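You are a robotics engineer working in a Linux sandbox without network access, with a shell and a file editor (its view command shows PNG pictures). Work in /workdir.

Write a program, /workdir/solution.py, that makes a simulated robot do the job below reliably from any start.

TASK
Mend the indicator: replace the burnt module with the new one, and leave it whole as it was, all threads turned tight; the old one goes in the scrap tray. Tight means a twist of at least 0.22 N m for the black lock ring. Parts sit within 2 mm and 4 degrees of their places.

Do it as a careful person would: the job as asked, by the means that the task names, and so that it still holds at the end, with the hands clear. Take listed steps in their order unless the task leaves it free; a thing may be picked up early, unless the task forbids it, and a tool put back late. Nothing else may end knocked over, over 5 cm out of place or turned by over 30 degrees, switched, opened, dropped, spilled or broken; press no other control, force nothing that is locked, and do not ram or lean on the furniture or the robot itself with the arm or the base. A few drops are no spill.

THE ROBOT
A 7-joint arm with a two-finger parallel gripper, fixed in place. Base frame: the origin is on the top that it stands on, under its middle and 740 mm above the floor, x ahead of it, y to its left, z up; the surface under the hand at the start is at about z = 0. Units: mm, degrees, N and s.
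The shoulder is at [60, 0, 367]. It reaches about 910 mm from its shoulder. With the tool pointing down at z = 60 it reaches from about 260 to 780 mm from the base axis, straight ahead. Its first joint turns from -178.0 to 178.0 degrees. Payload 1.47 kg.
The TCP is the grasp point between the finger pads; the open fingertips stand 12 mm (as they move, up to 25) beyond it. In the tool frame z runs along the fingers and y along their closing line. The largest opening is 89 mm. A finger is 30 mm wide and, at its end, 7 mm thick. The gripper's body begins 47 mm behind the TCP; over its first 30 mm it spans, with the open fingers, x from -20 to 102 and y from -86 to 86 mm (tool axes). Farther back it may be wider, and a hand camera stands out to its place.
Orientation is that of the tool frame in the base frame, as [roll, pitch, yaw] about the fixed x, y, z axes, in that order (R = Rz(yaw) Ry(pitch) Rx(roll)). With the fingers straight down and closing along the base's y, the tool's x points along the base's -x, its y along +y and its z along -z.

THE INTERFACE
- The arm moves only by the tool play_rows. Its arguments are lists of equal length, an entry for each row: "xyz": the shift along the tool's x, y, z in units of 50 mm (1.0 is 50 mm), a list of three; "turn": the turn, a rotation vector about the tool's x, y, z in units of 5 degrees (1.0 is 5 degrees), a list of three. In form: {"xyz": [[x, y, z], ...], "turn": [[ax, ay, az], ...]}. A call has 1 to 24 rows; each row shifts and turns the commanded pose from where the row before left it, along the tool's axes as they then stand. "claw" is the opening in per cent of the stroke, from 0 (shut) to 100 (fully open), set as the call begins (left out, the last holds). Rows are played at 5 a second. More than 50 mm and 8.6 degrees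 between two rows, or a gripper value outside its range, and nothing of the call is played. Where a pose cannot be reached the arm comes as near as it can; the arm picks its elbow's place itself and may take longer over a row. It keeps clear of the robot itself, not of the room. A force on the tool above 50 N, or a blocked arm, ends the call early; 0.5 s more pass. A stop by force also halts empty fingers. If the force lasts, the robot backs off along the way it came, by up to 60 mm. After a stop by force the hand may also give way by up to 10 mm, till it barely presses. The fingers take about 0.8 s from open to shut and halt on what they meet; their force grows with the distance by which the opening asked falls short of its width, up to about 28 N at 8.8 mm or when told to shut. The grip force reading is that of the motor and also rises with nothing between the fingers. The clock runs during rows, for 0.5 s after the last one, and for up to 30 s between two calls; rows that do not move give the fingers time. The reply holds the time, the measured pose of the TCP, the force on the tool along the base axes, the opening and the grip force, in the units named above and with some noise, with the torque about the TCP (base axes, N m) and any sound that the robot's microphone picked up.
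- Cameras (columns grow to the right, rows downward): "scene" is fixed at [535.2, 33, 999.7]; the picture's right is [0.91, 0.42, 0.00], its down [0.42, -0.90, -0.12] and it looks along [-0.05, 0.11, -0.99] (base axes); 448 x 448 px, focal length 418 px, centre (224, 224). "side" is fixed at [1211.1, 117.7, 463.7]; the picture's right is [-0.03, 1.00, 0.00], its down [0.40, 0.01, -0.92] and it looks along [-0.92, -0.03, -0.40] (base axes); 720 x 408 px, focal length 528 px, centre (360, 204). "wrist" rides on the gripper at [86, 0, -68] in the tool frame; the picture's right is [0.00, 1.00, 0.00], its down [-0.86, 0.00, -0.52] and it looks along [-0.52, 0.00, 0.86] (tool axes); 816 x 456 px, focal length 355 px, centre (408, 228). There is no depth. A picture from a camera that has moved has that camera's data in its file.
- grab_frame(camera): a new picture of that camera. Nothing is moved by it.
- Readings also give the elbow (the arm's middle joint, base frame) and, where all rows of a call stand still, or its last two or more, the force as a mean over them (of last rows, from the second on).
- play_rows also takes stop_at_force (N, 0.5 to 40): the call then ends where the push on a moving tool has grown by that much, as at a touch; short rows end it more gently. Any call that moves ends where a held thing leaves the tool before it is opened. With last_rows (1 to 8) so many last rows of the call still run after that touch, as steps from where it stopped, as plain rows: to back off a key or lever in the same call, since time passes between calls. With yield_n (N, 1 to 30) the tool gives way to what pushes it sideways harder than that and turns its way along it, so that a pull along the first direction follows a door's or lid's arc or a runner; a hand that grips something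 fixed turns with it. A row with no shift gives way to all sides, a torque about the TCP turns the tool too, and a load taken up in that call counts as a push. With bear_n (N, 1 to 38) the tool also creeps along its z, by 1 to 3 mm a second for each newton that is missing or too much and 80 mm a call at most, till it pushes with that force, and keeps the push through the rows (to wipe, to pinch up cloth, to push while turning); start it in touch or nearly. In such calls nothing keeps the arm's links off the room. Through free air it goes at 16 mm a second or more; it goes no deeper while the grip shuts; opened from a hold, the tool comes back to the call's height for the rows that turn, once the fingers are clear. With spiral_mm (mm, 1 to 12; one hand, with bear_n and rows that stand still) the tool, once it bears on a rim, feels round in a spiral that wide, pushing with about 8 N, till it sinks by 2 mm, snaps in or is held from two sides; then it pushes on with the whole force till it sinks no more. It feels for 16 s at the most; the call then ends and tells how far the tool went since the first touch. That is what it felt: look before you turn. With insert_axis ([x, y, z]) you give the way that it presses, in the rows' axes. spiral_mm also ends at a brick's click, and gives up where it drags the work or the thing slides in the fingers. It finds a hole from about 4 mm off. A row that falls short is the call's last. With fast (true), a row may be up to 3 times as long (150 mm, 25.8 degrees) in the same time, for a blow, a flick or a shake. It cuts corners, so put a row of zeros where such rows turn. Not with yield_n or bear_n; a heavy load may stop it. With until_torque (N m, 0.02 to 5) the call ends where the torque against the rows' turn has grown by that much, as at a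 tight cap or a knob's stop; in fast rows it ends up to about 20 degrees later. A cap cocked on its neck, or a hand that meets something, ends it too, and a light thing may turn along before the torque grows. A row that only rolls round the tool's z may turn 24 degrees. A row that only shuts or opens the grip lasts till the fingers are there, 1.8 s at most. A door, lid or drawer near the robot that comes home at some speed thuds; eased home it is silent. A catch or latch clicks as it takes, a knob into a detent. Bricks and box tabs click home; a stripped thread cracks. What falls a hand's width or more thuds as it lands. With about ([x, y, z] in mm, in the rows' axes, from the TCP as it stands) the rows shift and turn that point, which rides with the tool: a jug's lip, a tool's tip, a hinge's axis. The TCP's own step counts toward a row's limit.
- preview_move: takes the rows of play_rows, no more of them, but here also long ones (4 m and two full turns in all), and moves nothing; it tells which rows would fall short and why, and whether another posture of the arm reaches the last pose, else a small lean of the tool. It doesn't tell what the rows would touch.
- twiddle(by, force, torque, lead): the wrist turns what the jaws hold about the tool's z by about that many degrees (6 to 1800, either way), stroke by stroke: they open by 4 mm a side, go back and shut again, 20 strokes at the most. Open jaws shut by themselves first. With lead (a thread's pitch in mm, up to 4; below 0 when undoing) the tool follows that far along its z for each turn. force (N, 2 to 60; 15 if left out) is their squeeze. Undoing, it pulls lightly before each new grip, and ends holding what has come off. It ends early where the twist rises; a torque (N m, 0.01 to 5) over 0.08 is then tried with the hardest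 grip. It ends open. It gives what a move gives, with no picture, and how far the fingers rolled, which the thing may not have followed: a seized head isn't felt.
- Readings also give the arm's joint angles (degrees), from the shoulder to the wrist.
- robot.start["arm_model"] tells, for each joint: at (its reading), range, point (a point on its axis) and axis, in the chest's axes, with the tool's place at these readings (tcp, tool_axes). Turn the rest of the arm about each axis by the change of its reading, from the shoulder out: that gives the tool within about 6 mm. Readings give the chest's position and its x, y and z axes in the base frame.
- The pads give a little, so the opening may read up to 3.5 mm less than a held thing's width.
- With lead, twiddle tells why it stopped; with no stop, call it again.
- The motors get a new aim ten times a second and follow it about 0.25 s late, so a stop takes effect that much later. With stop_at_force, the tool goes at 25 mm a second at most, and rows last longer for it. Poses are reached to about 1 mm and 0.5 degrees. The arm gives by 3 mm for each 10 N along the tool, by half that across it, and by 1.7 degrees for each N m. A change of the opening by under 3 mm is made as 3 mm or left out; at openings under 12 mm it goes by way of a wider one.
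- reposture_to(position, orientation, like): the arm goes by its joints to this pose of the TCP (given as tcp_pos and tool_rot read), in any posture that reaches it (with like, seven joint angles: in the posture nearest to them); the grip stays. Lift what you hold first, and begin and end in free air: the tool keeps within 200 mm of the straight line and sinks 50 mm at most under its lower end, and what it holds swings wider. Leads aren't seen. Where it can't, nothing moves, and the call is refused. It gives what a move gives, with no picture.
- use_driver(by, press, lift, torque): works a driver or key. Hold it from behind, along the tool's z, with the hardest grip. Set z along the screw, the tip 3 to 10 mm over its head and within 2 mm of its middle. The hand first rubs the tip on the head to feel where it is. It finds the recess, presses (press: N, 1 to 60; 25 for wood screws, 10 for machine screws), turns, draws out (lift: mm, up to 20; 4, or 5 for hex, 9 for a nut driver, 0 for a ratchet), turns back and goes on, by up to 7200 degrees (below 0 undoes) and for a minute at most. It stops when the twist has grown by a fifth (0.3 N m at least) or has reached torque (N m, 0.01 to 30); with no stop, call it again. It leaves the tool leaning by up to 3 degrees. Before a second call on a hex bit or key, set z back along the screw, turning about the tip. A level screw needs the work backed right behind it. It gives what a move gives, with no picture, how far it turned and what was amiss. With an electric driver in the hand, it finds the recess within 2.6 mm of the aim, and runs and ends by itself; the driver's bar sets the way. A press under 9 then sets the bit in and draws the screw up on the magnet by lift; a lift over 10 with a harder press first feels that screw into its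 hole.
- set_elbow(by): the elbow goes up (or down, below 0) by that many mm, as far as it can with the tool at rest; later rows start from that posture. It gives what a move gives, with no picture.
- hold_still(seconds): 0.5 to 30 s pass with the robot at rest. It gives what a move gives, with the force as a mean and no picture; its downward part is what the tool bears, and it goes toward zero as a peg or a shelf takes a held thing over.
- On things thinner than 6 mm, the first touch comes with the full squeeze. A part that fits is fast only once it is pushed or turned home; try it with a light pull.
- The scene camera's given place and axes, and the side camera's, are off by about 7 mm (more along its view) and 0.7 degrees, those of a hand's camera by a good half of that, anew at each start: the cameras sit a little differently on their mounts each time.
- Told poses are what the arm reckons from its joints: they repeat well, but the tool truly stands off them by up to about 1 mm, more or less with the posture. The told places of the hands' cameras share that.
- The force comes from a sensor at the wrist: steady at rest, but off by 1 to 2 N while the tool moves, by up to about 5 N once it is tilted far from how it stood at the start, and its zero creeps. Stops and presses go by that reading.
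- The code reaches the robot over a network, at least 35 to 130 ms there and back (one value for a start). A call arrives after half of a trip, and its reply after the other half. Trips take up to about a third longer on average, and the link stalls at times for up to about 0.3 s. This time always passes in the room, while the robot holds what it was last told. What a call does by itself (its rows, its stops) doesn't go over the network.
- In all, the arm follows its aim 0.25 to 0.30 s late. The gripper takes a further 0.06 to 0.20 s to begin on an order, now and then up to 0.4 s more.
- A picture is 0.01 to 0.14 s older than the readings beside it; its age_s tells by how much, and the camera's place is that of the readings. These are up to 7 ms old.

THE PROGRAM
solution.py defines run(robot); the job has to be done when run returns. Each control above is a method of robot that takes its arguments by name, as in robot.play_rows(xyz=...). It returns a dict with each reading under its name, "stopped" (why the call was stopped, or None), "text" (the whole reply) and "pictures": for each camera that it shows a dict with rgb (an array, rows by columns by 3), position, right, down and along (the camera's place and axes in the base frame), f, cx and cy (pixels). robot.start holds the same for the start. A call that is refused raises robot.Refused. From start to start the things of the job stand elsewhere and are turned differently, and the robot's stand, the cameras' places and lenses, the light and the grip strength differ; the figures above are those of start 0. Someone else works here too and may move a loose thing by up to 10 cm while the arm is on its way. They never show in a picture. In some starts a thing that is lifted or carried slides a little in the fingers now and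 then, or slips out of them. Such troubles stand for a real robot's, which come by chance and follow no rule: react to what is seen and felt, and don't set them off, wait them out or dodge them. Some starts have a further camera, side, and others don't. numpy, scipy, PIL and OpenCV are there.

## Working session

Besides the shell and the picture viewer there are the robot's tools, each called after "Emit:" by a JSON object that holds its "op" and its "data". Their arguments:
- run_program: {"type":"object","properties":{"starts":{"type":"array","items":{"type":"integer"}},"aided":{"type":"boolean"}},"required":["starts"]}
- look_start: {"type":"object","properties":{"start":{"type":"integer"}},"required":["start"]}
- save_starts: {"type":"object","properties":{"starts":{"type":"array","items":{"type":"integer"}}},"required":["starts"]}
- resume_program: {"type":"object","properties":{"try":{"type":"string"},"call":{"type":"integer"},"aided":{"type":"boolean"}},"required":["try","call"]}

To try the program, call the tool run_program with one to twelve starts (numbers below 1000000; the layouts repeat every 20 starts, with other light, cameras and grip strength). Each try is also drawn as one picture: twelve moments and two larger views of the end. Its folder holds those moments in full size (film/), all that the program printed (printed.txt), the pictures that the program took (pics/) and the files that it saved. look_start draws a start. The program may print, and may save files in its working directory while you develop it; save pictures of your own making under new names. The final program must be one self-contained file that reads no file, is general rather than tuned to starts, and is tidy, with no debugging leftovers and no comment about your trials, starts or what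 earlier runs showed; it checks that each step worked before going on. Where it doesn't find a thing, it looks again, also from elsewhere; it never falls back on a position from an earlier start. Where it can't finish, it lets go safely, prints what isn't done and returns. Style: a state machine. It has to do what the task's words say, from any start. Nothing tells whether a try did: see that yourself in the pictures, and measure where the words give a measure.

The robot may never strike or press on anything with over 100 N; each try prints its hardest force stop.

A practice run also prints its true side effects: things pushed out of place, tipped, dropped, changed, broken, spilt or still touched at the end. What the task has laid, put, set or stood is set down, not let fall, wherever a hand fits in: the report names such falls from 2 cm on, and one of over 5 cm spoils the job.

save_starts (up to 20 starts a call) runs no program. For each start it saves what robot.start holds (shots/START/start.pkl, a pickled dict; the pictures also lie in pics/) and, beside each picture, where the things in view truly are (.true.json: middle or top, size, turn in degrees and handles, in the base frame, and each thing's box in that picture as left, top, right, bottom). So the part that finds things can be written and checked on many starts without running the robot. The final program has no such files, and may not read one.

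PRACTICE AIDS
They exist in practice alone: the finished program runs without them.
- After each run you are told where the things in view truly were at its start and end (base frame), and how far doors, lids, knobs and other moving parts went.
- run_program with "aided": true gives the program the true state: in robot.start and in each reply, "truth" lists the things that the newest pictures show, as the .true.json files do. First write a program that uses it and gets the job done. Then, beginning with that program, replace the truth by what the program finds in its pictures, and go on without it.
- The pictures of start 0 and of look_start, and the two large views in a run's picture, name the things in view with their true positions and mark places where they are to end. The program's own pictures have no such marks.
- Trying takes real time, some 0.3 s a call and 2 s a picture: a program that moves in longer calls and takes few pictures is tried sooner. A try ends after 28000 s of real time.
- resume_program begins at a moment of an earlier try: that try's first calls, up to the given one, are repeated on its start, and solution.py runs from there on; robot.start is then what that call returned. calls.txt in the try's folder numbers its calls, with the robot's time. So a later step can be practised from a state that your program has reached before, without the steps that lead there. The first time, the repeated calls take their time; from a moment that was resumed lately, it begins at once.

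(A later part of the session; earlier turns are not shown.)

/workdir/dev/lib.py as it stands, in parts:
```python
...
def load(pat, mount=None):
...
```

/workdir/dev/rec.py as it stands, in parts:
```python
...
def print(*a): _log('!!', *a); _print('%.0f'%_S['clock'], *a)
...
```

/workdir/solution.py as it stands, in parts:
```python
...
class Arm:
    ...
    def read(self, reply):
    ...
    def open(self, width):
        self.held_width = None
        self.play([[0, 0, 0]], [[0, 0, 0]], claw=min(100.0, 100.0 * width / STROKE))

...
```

Emit:
{"op": "run_program", "data": {"starts": [324,325,326,327,328,329,330,331,332,333,334,335]}}

```text
start 324: the program ran to its end; ended at 696 s after 421 calls; force stops 0; side effects: none; picture: runs/047_start324/film.png
truly, at the start (base frame, mm): new module middle [657.0, -25.0, 11.0], turned -156.0 degrees; amber dome middle [500.0, 20.0, 65.0], turned 180.0 degrees; black lock ring middle [500.0, 20.0, 43.0], turned 180.0 degrees; scrap top [280.0, -70.0, 4.0], turned 180.0 degrees; spares tray middle [657.0, -25.0, 10.0], turned -156.0 degrees
truly, at the end (base frame, mm): new module middle [500.0, 19.0, 51.0], turned -151.0 degrees; amber dome middle [500.0, 19.0, 65.0], turned 180.0 degrees; black lock ring middle [500.0, 20.0, 43.0], turned 157.0 degrees; burnt module middle [280.0, -69.0, 11.0], turned -142.0 degrees; scrap top [280.0, -70.0, 4.0], turned 180.0 degrees; spares tray middle [657.0, -25.0, 10.0], turned -156.0 degrees; leaflet middle [405.0, -247.0, 133.0], turned 179.0 degrees; scrap tray middle [280.0, -70.0, 10.0], turned 180.0 degrees
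the indicator is mended

start 325: the program ran to its end; ended at 712 s after 446 calls; force stops 0; side effects: none; picture: runs/047_start325/film.png
truly, at the start (base frame, mm): new module middle [782.0, 29.0, 11.0], turned 167.0 degrees; amber dome middle [550.0, 70.0, 65.0], turned 180.0 degrees; black lock ring middle [550.0, 70.0, 43.0], turned 180.0 degrees; scrap top [330.0, -20.0, 4.0], turned 180.0 degrees; leaflet middle [534.0, -216.0, 133.0], turned 173.0 degrees; scrap tray middle [330.0, -20.0, 10.0], turned 180.0 degrees
truly, at the end (base frame, mm): new module middle [551.0, 69.0, 51.0], turned 173.0 degrees; amber dome middle [550.0, 69.0, 65.0], turned 180.0 degrees; black lock ring middle [550.0, 70.0, 43.0], turned 155.0 degrees; burnt module middle [330.0, -24.0, 11.0], turned -133.0 degrees; scrap top [330.0, -20.0, 4.0], turned 180.0 degrees; leaflet middle [534.0, -216.0, 133.0], turned 173.0 degrees; spares tray middle [782.0, 29.0, 10.0], turned 167.0 degrees; scrap tray middle [330.0, -20.0, 10.0], turned 180.0 degrees
the new module has to be taken again
the indicator is mended

start 326: the program ran to its end; ended at 669 s after 411 calls; force stops 0; side effects: none; picture: runs/047_start326/film.png
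truly, at the start (base frame, mm): new module middle [732.0, 0.0, 11.0], turned 162.0 degrees; amber dome middle [550.0, 120.0, 65.0], turned 180.0 degrees; black lock ring middle [550.0, 120.0, 43.0], turned 180.0 degrees; scrap top [330.0, 30.0, 4.0], turned 180.0 degrees; scrap tray middle [330.0, 30.0, 10.0], turned 180.0 degrees
truly, at the end (base frame, mm): new module middle [550.0, 120.0, 51.0], turned 176.0 degrees; amber dome middle [550.0, 120.0, 65.0], turned 180.0 degrees; black lock ring middle [550.0, 120.0, 43.0], turned 157.0 degrees; burnt module middle [328.0, 30.0, 11.0], turned 172.0 degrees; scrap top [330.0, 30.0, 4.0], turned 180.0 degrees; spares tray middle [732.0, 0.0, 10.0], turned 162.0 degrees; scrap tray middle [330.0, 30.0, 10.0], turned 180.0 degrees; leaflet middle [483.0, -216.0, 133.0], turned 175.0 degrees
the indicator is mended

start 327: the program ran to its end; ended at 887 s after 541 calls; force stops 0; side effects: none; picture: runs/047_start327/film.png
truly, at the start (base frame, mm): new module middle [692.0, 61.0, 11.0], turned -172.0 degrees; amber dome middle [500.0, 120.0, 65.0], turned 180.0 degrees; black lock ring middle [500.0, 120.0, 43.0], turned 180.0 degrees; scrap top [280.0, 30.0, 4.0], turned 180.0 degrees; spares tray middle [692.0, 61.0, 10.0], turned -172.0 degrees; scrap tray middle [280.0, 30.0, 10.0], turned 180.0 degrees
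truly, at the end (base frame, mm): new module middle [501.0, 120.0, 51.0], turned -162.0 degrees; amber dome middle [500.0, 120.0, 65.0], turned 161.0 degrees; black lock ring middle [500.0, 120.0, 43.0], turned 157.0 degrees; burnt module middle [300.0, 29.0, 11.0], turned 173.0 degrees; scrap top [280.0, 30.0, 4.0], turned 180.0 degrees; spares tray middle [692.0, 61.0, 10.0], turned -172.0 degrees; leaflet middle [488.0, -169.0, 133.0], turned -174.0 degrees; scrap tray middle [280.0, 30.0, 10.0], turned 180.0 degrees
park: it slipped out of the fingers
seat: it slipped out of the fingers
the dome has to be taken again
the dome has to be taken again
seat: it slipped out of the fingers
the indicator is mended

start 328: the program ran to its end; ended at 634 s after 405 calls; force stops 0; side effects: none; picture: runs/047_start328/film.png
truly, at the start (base frame, mm): new module middle [594.0, 9.0, 11.0], turned 150.0 degrees; amber dome middle [450.0, 70.0, 65.0], turned 180.0 degrees; black lock ring middle [450.0, 70.0, 43.0], turned 180.0 degrees; scrap top [230.0, -20.0, 4.0], turned 180.0 degrees; leaflet middle [475.0, -248.0, 133.0], turned -172.0 degrees; scrap tray middle [230.0, -20.0, 10.0], turned 180.0 degrees; spares tray middle [594.0, 9.0, 10.0], turned 150.0 degrees
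truly, at the end (base frame, mm): new module middle [451.0, 69.0, 51.0], turned 159.0 degrees; amber dome middle [450.0, 70.0, 65.0], turned 180.0 degrees; black lock ring middle [450.0, 70.0, 43.0], turned 156.0 degrees; burnt module middle [252.0, -20.0, 11.0], turned 163.0 degrees; scrap top [230.0, -20.0, 4.0], turned 180.0 degrees; spares tray middle [594.0, 9.0, 10.0], turned 150.0 degrees; scrap tray middle [230.0, -20.0, 10.0], turned 180.0 degrees; leaflet middle [475.0, -248.0, 133.0], turned -172.0 degrees
the indicator is mended

start 329: the program ran to its end; ended at 684 s after 418 calls; force stops 0; side effects: none; picture: runs/047_start329/film.png
truly, at the start (base frame, mm): new module middle [323.0, 640.0, 11.0], turned -112.0 degrees; amber dome middle [280.0, 450.0, 65.0], turned -90.0 degrees; black lock ring middle [280.0, 450.0, 43.0], turned -90.0 degrees; scrap top [370.0, 230.0, 4.0], turned -90.0 degrees; leaflet middle [558.0, 441.0, 133.0], turned -90.0 degrees; scrap tray middle [370.0, 230.0, 10.0], turned -90.0 degrees
truly, at the end (base frame, mm): new module middle [280.0, 449.0, 51.0], turned -116.0 degrees; amber dome middle [280.0, 450.0, 65.0], turned -83.0 degrees; black lock ring middle [280.0, 450.0, 43.0], turned 167.0 degrees; burnt module middle [370.0, 228.0, 11.0], turned -58.0 degrees; scrap top [370.0, 230.0, 4.0], turned -90.0 degrees; spares tray middle [323.0, 640.0, 10.0], turned -112.0 degrees; leaflet middle [558.0, 441.0, 133.0], turned -90.0 degrees; scrap tray middle [370.0, 230.0, 10.0], turned -90.0 degrees
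the indicator is mended

start 330: the program ran to its end; ended at 678 s after 433 calls; force stops 0; side effects: none; picture: runs/047_start330/film.png
truly, at the start (base frame, mm): new module middle [652.0, -40.0, 11.0], turned 169.0 degrees; amber dome middle [500.0, 20.0, 65.0], turned 180.0 degrees; black lock ring middle [500.0, 20.0, 43.0], turned 180.0 degrees; scrap top [280.0, -70.0, 4.0], turned 180.0 degrees; scrap tray middle [280.0, -70.0, 10.0], turned 180.0 degrees; leaflet middle [579.0, -278.0, 133.0], turned 178.0 degrees
truly, at the end (base frame, mm): new module middle [499.0, 19.0, 51.0], turned 174.0 degrees; amber dome middle [499.0, 20.0, 65.0], turned 179.0 degrees; black lock ring middle [500.0, 20.0, 43.0], turned 157.0 degrees; burnt module middle [304.0, -71.0, 11.0], turned -170.0 degrees; scrap top [280.0, -70.0, 4.0], turned 180.0 degrees; spares tray middle [652.0, -40.0, 10.0], turned 169.0 degrees; scrap tray middle [280.0, -70.0, 10.0], turned 180.0 degrees; leaflet middle [579.0, -278.0, 133.0], turned 178.0 degrees
the indicator is mended

start 331: the program ran to its end; ended at 741 s after 453 calls; force stops 0; side effects: none; picture: runs/047_start331/film.png
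truly, at the start (base frame, mm): new module middle [626.0, -100.0, 11.0], turned 155.0 degrees; amber dome middle [450.0, -30.0, 65.0], turned 180.0 degrees; black lock ring middle [450.0, -30.0, 43.0], turned 180.0 degrees; scrap top [230.0, -120.0, 4.0], turned 180.0 degrees; leaflet middle [475.0, -316.0, 133.0], turned -176.0 degrees; scrap tray middle [230.0, -120.0, 10.0], turned 180.0 degrees; spares tray middle [626.0, -100.0, 10.0], turned 155.0 degrees
truly, at the end (base frame, mm): new module middle [451.0, -31.0, 51.0], turned 160.0 degrees; amber dome middle [450.0, -31.0, 65.0], turned -180.0 degrees; black lock ring middle [450.0, -30.0, 43.0], turned 161.0 degrees; burnt module middle [229.0, -120.0, 11.0], turned -129.0 degrees; scrap top [227.0, -120.0, 4.0], turned -179.0 degrees; spares tray middle [626.0, -100.0, 10.0], turned 155.0 degrees; leaflet middle [475.0, -316.0, 133.0], turned -176.0 degrees; scrap tray middle [227.0, -120.0, 10.0], turned -179.0 degrees
scrap: it slipped out of the fingers
the indicator is mended

start 332: the program ran to its end; ended at 700 s after 412 calls; force stops 0; side effects: none; picture: runs/047_start332/film.png
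truly, at the start (base frame, mm): new module middle [471.0, 158.0, 11.0], turned -61.0 degrees; amber dome middle [516.0, -120.0, 65.0], turned -45.0 degrees; black lock ring middle [516.0, -120.0, 43.0], turned -45.0 degrees; scrap top [735.0, -212.0, 4.0], turned -45.0 degrees; spares tray middle [471.0, 158.0, 10.0], turned -61.0 degrees; leaflet middle [789.0, 1.0, 133.0], turned -37.0 degrees
truly, at the end (base frame, mm): new module middle [516.0, -121.0, 51.0], turned -113.0 degrees; amber dome middle [516.0, -120.0, 65.0], turned -45.0 degrees; black lock ring middle [516.0, -120.0, 43.0], turned -71.0 degrees; burnt module middle [720.0, -197.0, 11.0], turned -78.0 degrees; scrap top [735.0, -212.0, 4.0], turned -45.0 degrees; leaflet middle [789.0, 1.0, 133.0], turned -37.0 degrees; scrap tray middle [735.0, -212.0, 10.0], turned -45.0 degrees; spares tray middle [471.0, 158.0, 10.0], turned -61.0 degrees
the indicator is mended

start 333: the program ran to its end; ended at 740 s after 465 calls; force stops 0; side effects: none; picture: runs/047_start333/film.png
truly, at the start (base frame, mm): new module middle [669.0, -339.0, 11.0], turned 178.0 degrees; amber dome middle [500.0, -230.0, 65.0], turned 180.0 degrees; black lock ring middle [500.0, -230.0, 43.0], turned 180.0 degrees; scrap top [280.0, -320.0, 4.0], turned 180.0 degrees; scrap tray middle [280.0, -320.0, 10.0], turned 180.0 degrees; leaflet middle [551.0, -551.0, 133.0], turned -175.0 degrees
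truly, at the end (base frame, mm): new module middle [500.0, -230.0, 51.0], turned 134.0 degrees; amber dome middle [500.0, -231.0, 65.0], turned -179.0 degrees; black lock ring middle [500.0, -230.0, 43.0], turned 157.0 degrees; burnt module middle [280.0, -321.0, 11.0], turned 152.0 degrees; scrap top [280.0, -320.0, 4.0], turned 180.0 degrees; spares tray middle [669.0, -339.0, 10.0], turned 178.0 degrees; scrap tray middle [280.0, -320.0, 10.0], turned 180.0 degrees; leaflet middle [551.0, -551.0, 133.0], turned -175.0 degrees
the new module has to be taken again
pick: the fingers shut at 0 mm
the indicator is mended

start 334: the program ran to its end; ended at 697 s after 417 calls; force stops 0; side effects: none; picture: runs/047_start334/film.png
truly, at the start (base frame, mm): new module middle [643.0, -61.0, 11.0], turned -158.0 degrees; amber dome middle [450.0, -80.0, 65.0], turned 180.0 degrees; black lock ring middle [450.0, -80.0, 43.0], turned 180.0 degrees; scrap top [230.0, -170.0, 4.0], turned 180.0 degrees; spares tray middle [643.0, -61.0, 10.0], turned -158.0 degrees; leaflet middle [558.0, -364.0, 133.0], turned -172.0 degrees; scrap tray middle [230.0, -170.0, 10.0], turned 180.0 degrees
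truly, at the end (base frame, mm): new module middle [451.0, -80.0, 51.0], turned -159.0 degrees; amber dome middle [450.0, -80.0, 65.0], turned 180.0 degrees; black lock ring middle [450.0, -80.0, 43.0], turned 141.0 degrees; burnt module middle [232.0, -169.0, 11.0], turned 147.0 degrees; scrap top [230.0, -170.0, 4.0], turned 180.0 degrees; spares tray middle [643.0, -61.0, 10.0], turned -158.0 degrees; leaflet middle [558.0, -364.0, 133.0], turned -172.0 degrees; scrap tray middle [230.0, -170.0, 10.0], turned 180.0 degrees
the indicator is mended

start 335: the program ran to its end; ended at 674 s after 431 calls; force stops 0; side effects: none; picture: runs/047_start335/film.png
truly, at the start (base frame, mm): new module middle [232.0, 411.0, 11.0], turned -2.0 degrees; amber dome middle [450.0, 280.0, 65.0], turned 0.0 degrees; black lock ring middle [450.0, 280.0, 43.0], turned 0.0 degrees; scrap top [670.0, 370.0, 4.0], turned 0.0 degrees; spares tray middle [232.0, 411.0, 10.0], turned -2.0 degrees; leaflet middle [499.0, 606.0, 133.0], turned -4.0 degrees
truly, at the end (base frame, mm): new module middle [449.0, 280.0, 51.0], turned -34.0 degrees; amber dome middle [451.0, 280.0, 65.0], turned 0.0 degrees; black lock ring middle [450.0, 280.0, 43.0], turned -22.0 degrees; burnt module middle [648.0, 369.0, 11.0], turned -34.0 degrees; scrap top [670.0, 370.0, 4.0], turned 0.0 degrees; scrap tray middle [670.0, 370.0, 10.0], turned 0.0 degrees; spares tray middle [232.0, 411.0, 10.0], turned -2.0 degrees; leaflet middle [499.0, 606.0, 133.0], turned -4.0 degrees
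the indicator is mended
```

View /workdir/runs/047_start327/film.png

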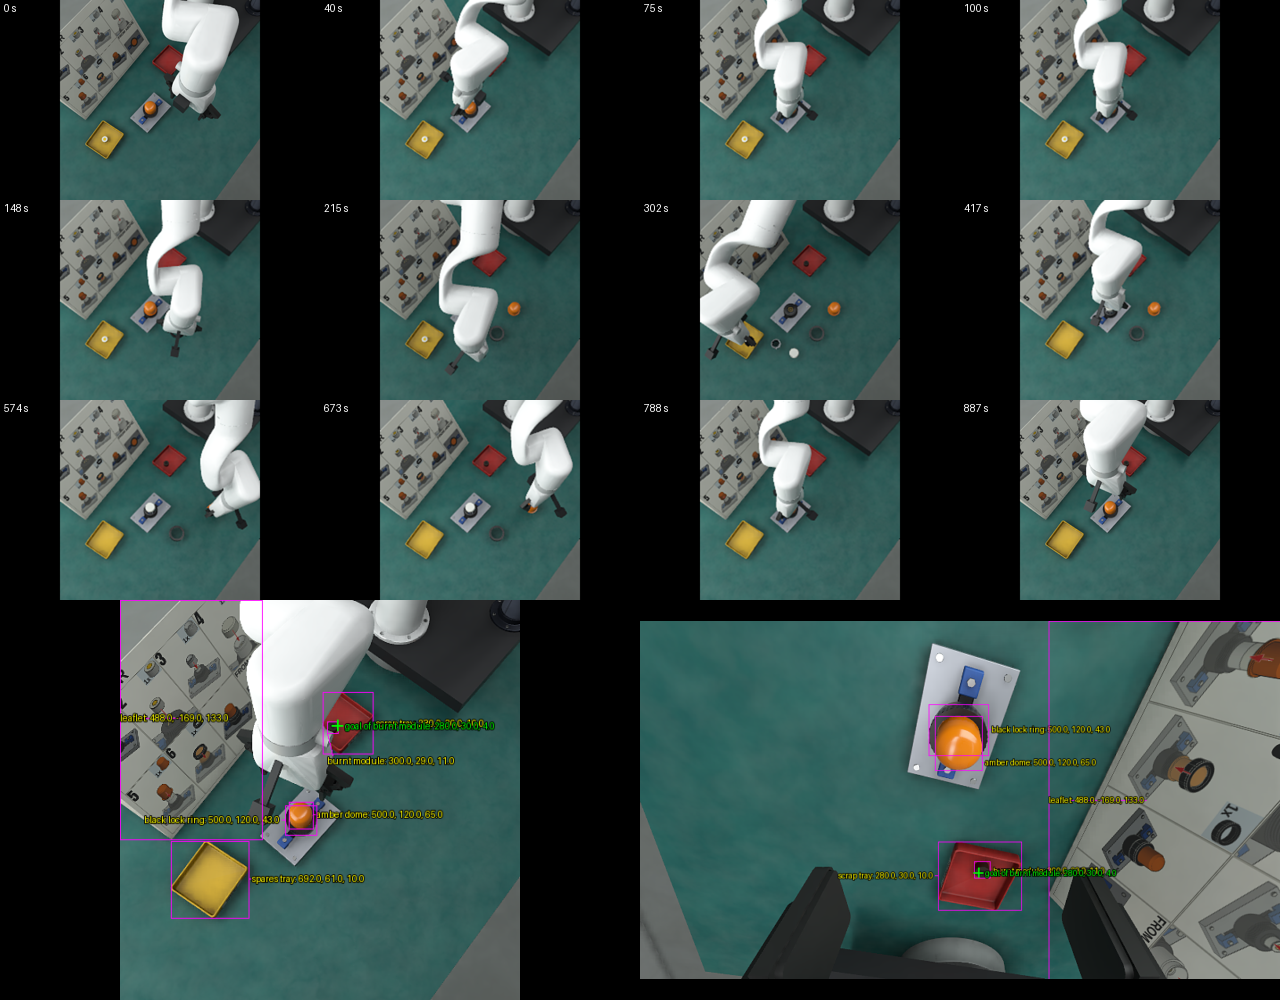

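```bash
cd /workdir && cmp solution.py <(cat src/*.py) && echo plain && python3 - <<'E'
import glob,json,numpy as np
for f in sorted(glob.glob('runs/047_start327/pics/*wrist.json'))[30:]:
    c=json.load(open(f)); r,d,a=(np.array(c[k]) for k in ('right','down','along'))
    x=-0.519*a-0.855*d; z=0.855*a-0.519*d; tcp=np.array(c['position'])-86.4*x+67.7*z
    p=np.degrees(np.arcsin(x[2]))
    if abs(p)>5 or tcp[1]<60: print(f[-14:-11],tcp.round(),'head %.0f pitch %.0f'%(np.degrees(np.arctan2(x[1],x[0])),p),'flange',(tcp-247*z).round())
E
grep -n "reposture" runs/047_start327/calls.txt
```

```text
plain
378 [306. 230.  35.] head 1 pitch -30 flange [430. 232. 248.]
383 [327. 287.  87.] head 78 pitch 55 flange [284.  88. 227.]
408 [329. 304.  40.] head 78 pitch -10 flange [338. 345. 283.]
414 [327. 286.  96.] head 79 pitch 55 flange [286.  88. 237.]
5:5 7.5 s reposture_to
32:32 47.8 s reposture_to
180:180 297.7 s reposture_to
349:349 554.5 s reposture_to
364:364 583.4 s reposture_to
378:378 615.4 s reposture_to
```

```bash
cd /workdir && wc -l solution.py && python3 -c "import ast;ast.parse(open('solution.py').read());print('ok')" && grep -nE "open\(|pickle|truth|\.json|np\.save|imwrite" solution.py | head; ls -la solution.py; ls -t | head -20
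```

```text
1633 solution.py
ok
226:    def open(self, width):
811:    def in_the_open(self, part, xy):
1038:            self.arm.open(width + 10.0)
1052:        arm.open(2.0 * part.shape.radius + 14.0)
1174:        free = self.bench.in_the_open(part, centre)
1225:        return views, (score + 0.1 * self.bench.in_the_open(part, pose[0]), *self.level(part, views, *pose))
1365:        self.arm.open(STROKE)
1395:        self.arm.open(STROKE)
1415:        arm.open(opening)
1485:        self.arm.open(STROKE)
-rw-r--r-- 1 agent agent 80751 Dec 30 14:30 solution.py
runs
old
__pycache__
solution.py
pics
dev
src
mk.sh
summ.py
shots
start0
```

```bash
cd /workdir && ls -lat --time-style=full-iso runs | head -16; ls runs/$(ls -t runs | head -1); sed -n 1,40p solution.py; tail -60 solution.py
```

```text
total 1132
drwxr-xr-x   4 agent agent  4096 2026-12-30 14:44:13.922455767 +0000 047_start327
drwxr-xr-x   4 agent agent  4096 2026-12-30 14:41:48.402449629 +0000 047_start333
drwxr-xr-x   4 agent agent  4096 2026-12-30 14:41:46.766449560 +0000 047_start335
drwxr-xr-x   4 agent agent  4096 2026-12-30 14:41:43.606449427 +0000 047_start325
drwxr-xr-x   4 agent agent  4096 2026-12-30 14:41:40.094449279 +0000 047_start329
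drwxr-xr-x   4 agent agent  4096 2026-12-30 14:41:39.338449247 +0000 047_start331
drwxr-xr-x   4 agent agent  4096 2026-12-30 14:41:30.038448854 +0000 047_start334
drwxr-xr-x   4 agent agent  4096 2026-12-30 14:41:29.134448816 +0000 047_start324
drwxr-xr-x   4 agent agent  4096 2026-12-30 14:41:28.262448780 +0000 047_start332
drwxr-xr-x   4 agent agent  4096 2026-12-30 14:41:21.978448514 +0000 047_start326
drwxr-xr-x   4 agent agent  4096 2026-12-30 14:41:15.415010698 +0000 047_start330
drwxr-xr-x   4 agent agent  4096 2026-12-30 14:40:54.714447365 +0000 047_start328
drwxr-xr-x 235 agent agent 12288 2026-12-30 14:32:21.230425707 +0000 .
drwxr-xr-x   4 agent agent  4096 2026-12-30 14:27:29.370413396 +0000 046_start312
drwxr-xr-x   4 agent agent  4096 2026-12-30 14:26:52.834411855 +0000 046_start319
calls.txt
film
film.png
pics
printed.txt
solution.py
"""Replaces the burnt module of an indicator lamp.

The hand camera is calibrated on the indicator's plate. Every part is then found by laying its
outline on the pictures, and a state machine strips the lamp and builds it up again.
"""
from collections import Counter
from contextlib import suppress
from enum import Enum, auto
from functools import cache, cached_property
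from itertools import chain, product

import cv2
import numpy as np
from numpy.lib.stride_tricks import sliding_window_view
from scipy import ndimage
from scipy.spatial.transform import Rotation

UP = np.array([0.0, 0.0, 1.0])
SHOULDER = np.array([60.0, 0.0, 367.0])
FLANGE = 247.0
STROKE = 89.0
HIGH = 340.0


class Trouble(Exception):
    """A step did not work; the state machine may try it again, at the cost of so much of its patience."""

    cost = 1


class Missing(Trouble):
    """A thing was not found, from any side."""

    cost = 7


class Hemmed(Trouble):
    """There is no room for the fingers round a part."""

    cost = 3

    def recover(self, state, trouble):
        self.setback(f'{state.name.lower()}: {trouble}', getattr(trouble, 'cost', 1))
        if state is State.LEAVE:
            return State.END
        if isinstance(trouble, Dropped):
            self.hand.lose()
        if isinstance(trouble, Hemmed) and state is State.PICK and not self.make_room():
            return State.SHOVE
        if self.hand.load is not None:
            self.check_below()
            return State.PARK
        if isinstance(trouble, Missing) and state is State.LOCATE and self.part in self.stack[1:-1]:
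            self.agenda.insert(0, (self.stack[self.stack.index(self.part) + 1], State.PARK))
            return self.lift_off()
        return state if state in (State.SURVEY, State.UNSCREW, State.TIGHTEN, State.VERIFY) else State.LOCATE

    def make_room(self):
        """Has the loose parts right next to the one that is wanted parked somewhere else; tells whether there are any."""
        self.in_the_way = {other for other in self.part.screens(self.part.centre)
                           if other is not self.burnt and apart(other.centre, self.lamp.pose) > 40.0}
        self.agenda[:0] = [(other, State.PARK) for other in self.stack if other in self.in_the_way]
        return bool(self.in_the_way)

    def check_below(self):
        """A part that has failed to go in may have upset the one under it; so it is parked, and that one is looked at first."""
        part = self.part
        self.offered.discard(part)
        if self.goal is State.SEAT and part is not self.new:
            self.agenda[:0] = [(part, State.PARK), (self.below(part), State.SEAT)]

    def balk(self, pos):
        """A load that stops short of pos is tried elsewhere. If it does so again, what is stuck in it is pushed home."""
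        part = self.part
        self.setback(f'the {part.name} does not land where it should')
        self.bench.blocked.append(self.hand.load_pose()[0])
        if part not in self.balked or part not in self.stack[2:]:
            self.balked.add(part)
            return State.PARK
        self.arm.feel(min(pos[2] - self.arm.pos[2], 0.0) * UP, 15.0, 1.0)
        self.hand.release()
        part.centre = part.standing(part.centre, max(0.0, part.seat - self.below(part).seat))
        self.check_below()
        return self.lift_off()

    def lift_off(self):
        """The part seems to have carried off the one below it, so it is moved on to lay that bare."""
        below = self.below(self.part)
        below.centre, below.axis = below.standing(self.part.centre, 0.0), UP
        self.untouched.discard(below)
        return State.PICK

    def report(self):
        for part, goal in self.agenda:
            print(f'not done: {goal.name.lower()} the {part.name}')
        print('the indicator is mended' if self.mended else 'not done: the lock ring is not seen to be home and tight')


def run(robot):
    Job(robot).run()
```

```bash
cd /workdir && for d in runs/047_start*; do cmp -s $d/solution.py solution.py && s=same || s=DIFF; echo "== $d $s"; cat $d/printed.txt | tail -8; done
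```

```text
== runs/047_start324 same
the indicator is mended
== runs/047_start325 same
the new module has to be taken again
the indicator is mended
== runs/047_start326 same
the indicator is mended
== runs/047_start327 same
park: it slipped out of the fingers
seat: it slipped out of the fingers
the dome has to be taken again
the dome has to be taken again
seat: it slipped out of the fingers
the indicator is mended
== runs/047_start328 same
the indicator is mended
== runs/047_start329 same
the indicator is mended
== runs/047_start330 same
the indicator is mended
== runs/047_start331 same
scrap: it slipped out of the fingers
the indicator is mended
== runs/047_start332 same
the indicator is mended
== runs/047_start333 same
the new module has to be taken again
pick: the fingers shut at 0 mm
the indicator is mended
== runs/047_start334 same
the indicator is mended
== runs/047_start335 same
the indicator is mended
```

```bash
cd /workdir && cmp solution.py runs/047_start335/solution.py && echo identical; tail -22 runs/047_start335/calls.txt | cut -c1-260; grep -nE "torque|TIGHT|twist" solution.py
```

```text
identical
410 625.5 s play_rows
411 626.5 s play_rows
412 628.6 s play_rows
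413 629.7 s hold_still
414 629.7 s grab_frame
415 632.6 s play_rows
416 633.7 s hold_still
417 633.7 s grab_frame
418 657.1 s play_rows
419 658.1 s hold_still
420 658.1 s grab_frame
421 661.0 s play_rows
422 662.1 s hold_still
423 662.1 s grab_frame
424 665.5 s play_rows
425 666.6 s hold_still
426 666.6 s grab_frame
427 669.5 s play_rows
428 670.5 s hold_still
429 670.6 s grab_frame
430 671.9 s play_rows
431 673.5 s play_rows
173:        self.twist = reply['wrist_torque'][2]
213:        With wag it twists to and fro about the vertical, by so much a row, so that friction doesn't jam a close fit."""
697:    DECK, TIGHT = 44.0, 35.0
1291:    TIGHTEN = auto()
1319:                         State.SEAT: self.seat, State.TIGHTEN: self.tighten, State.VERIFY: self.verify, State.LEAVE: self.leave}
1341:        return part.standing(self.lamp.pose, Lamp.TIGHT if part is self.ring and self.tight else part.seat)
1369:        self.ring.centre = self.ring.standing(self.lamp.pose, Lamp.TIGHT)
1389:            return State.TIGHTEN
1472:        """Runs the ring down until the twist rises, then turns it tight. Pads that slip are asked for a little less."""
1474:        twist = 0.44
1477:            if self.turn_ring(2.0 * self.SWING, 10.0, until_torque=0.15):
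1478:                self.tight = self.turn_tight(twist)
1481:                twist = max(0.3, twist - 0.04)
1524:        """Turns the gripped ring, clockwise if angle is above zero; tells whether the twist stopped it."""
1529:        ring.centre = ring.standing(ring.centre, np.clip(foot, Lamp.TIGHT, ring.seat))
1532:    def turn_tight(self, twist):
1533:        """Turns the ring on in small steps; tells whether the mean of the last readings has reached twist."""
1537:            readings.append(self.arm.twist)
1538:            if np.mean(readings[-4:]) > twist:
1589:        return state if state in (State.SURVEY, State.UNSCREW, State.TIGHTEN, State.VERIFY) else State.LOCATE
```

```bash
cd /workdir && sed -n '/def tighten/,/def leave/p' solution.py | head -90
```

```text
    def tighten(self):
        """Runs the ring down until the twist rises, then turns it tight. Pads that slip are asked for a little less."""
        self.ring.centre, self.ring.axis = at(self.lamp.pose, self.ring.centre[2]), UP
        twist = 0.44
        for _ in range(14):
            self.take_ring(self.SWING)
            if self.turn_ring(2.0 * self.SWING, 10.0, until_torque=0.15):
                self.tight = self.turn_tight(twist)
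                if self.tight:
                    return State.VERIFY
                twist = max(0.3, twist - 0.04)
        raise Trouble('the lock ring does not get tight')

    def verify(self):
        self.arm.open(STROKE)
        self.hand.clear()
        for part in (self.ring, self.dome):
            part.centre = self.home(part)
            self.finder.find(part, self.wish(part))
        self.mended = self.in_seat(self.ring) and self.in_seat(self.dome)
        if self.mended:
            return State.LEAVE
        self.setback('the lock ring is tight, but the lamp does not look shut')
        self.ring.centre, self.ring.axis = at(self.lamp.pose, self.ring.centre[2]), UP
        self.agenda = [(self.ring, State.PARK), (self.dome, State.SEAT), (self.ring, State.SEAT)]
        return State.UNSCREW

    def leave(self):
```

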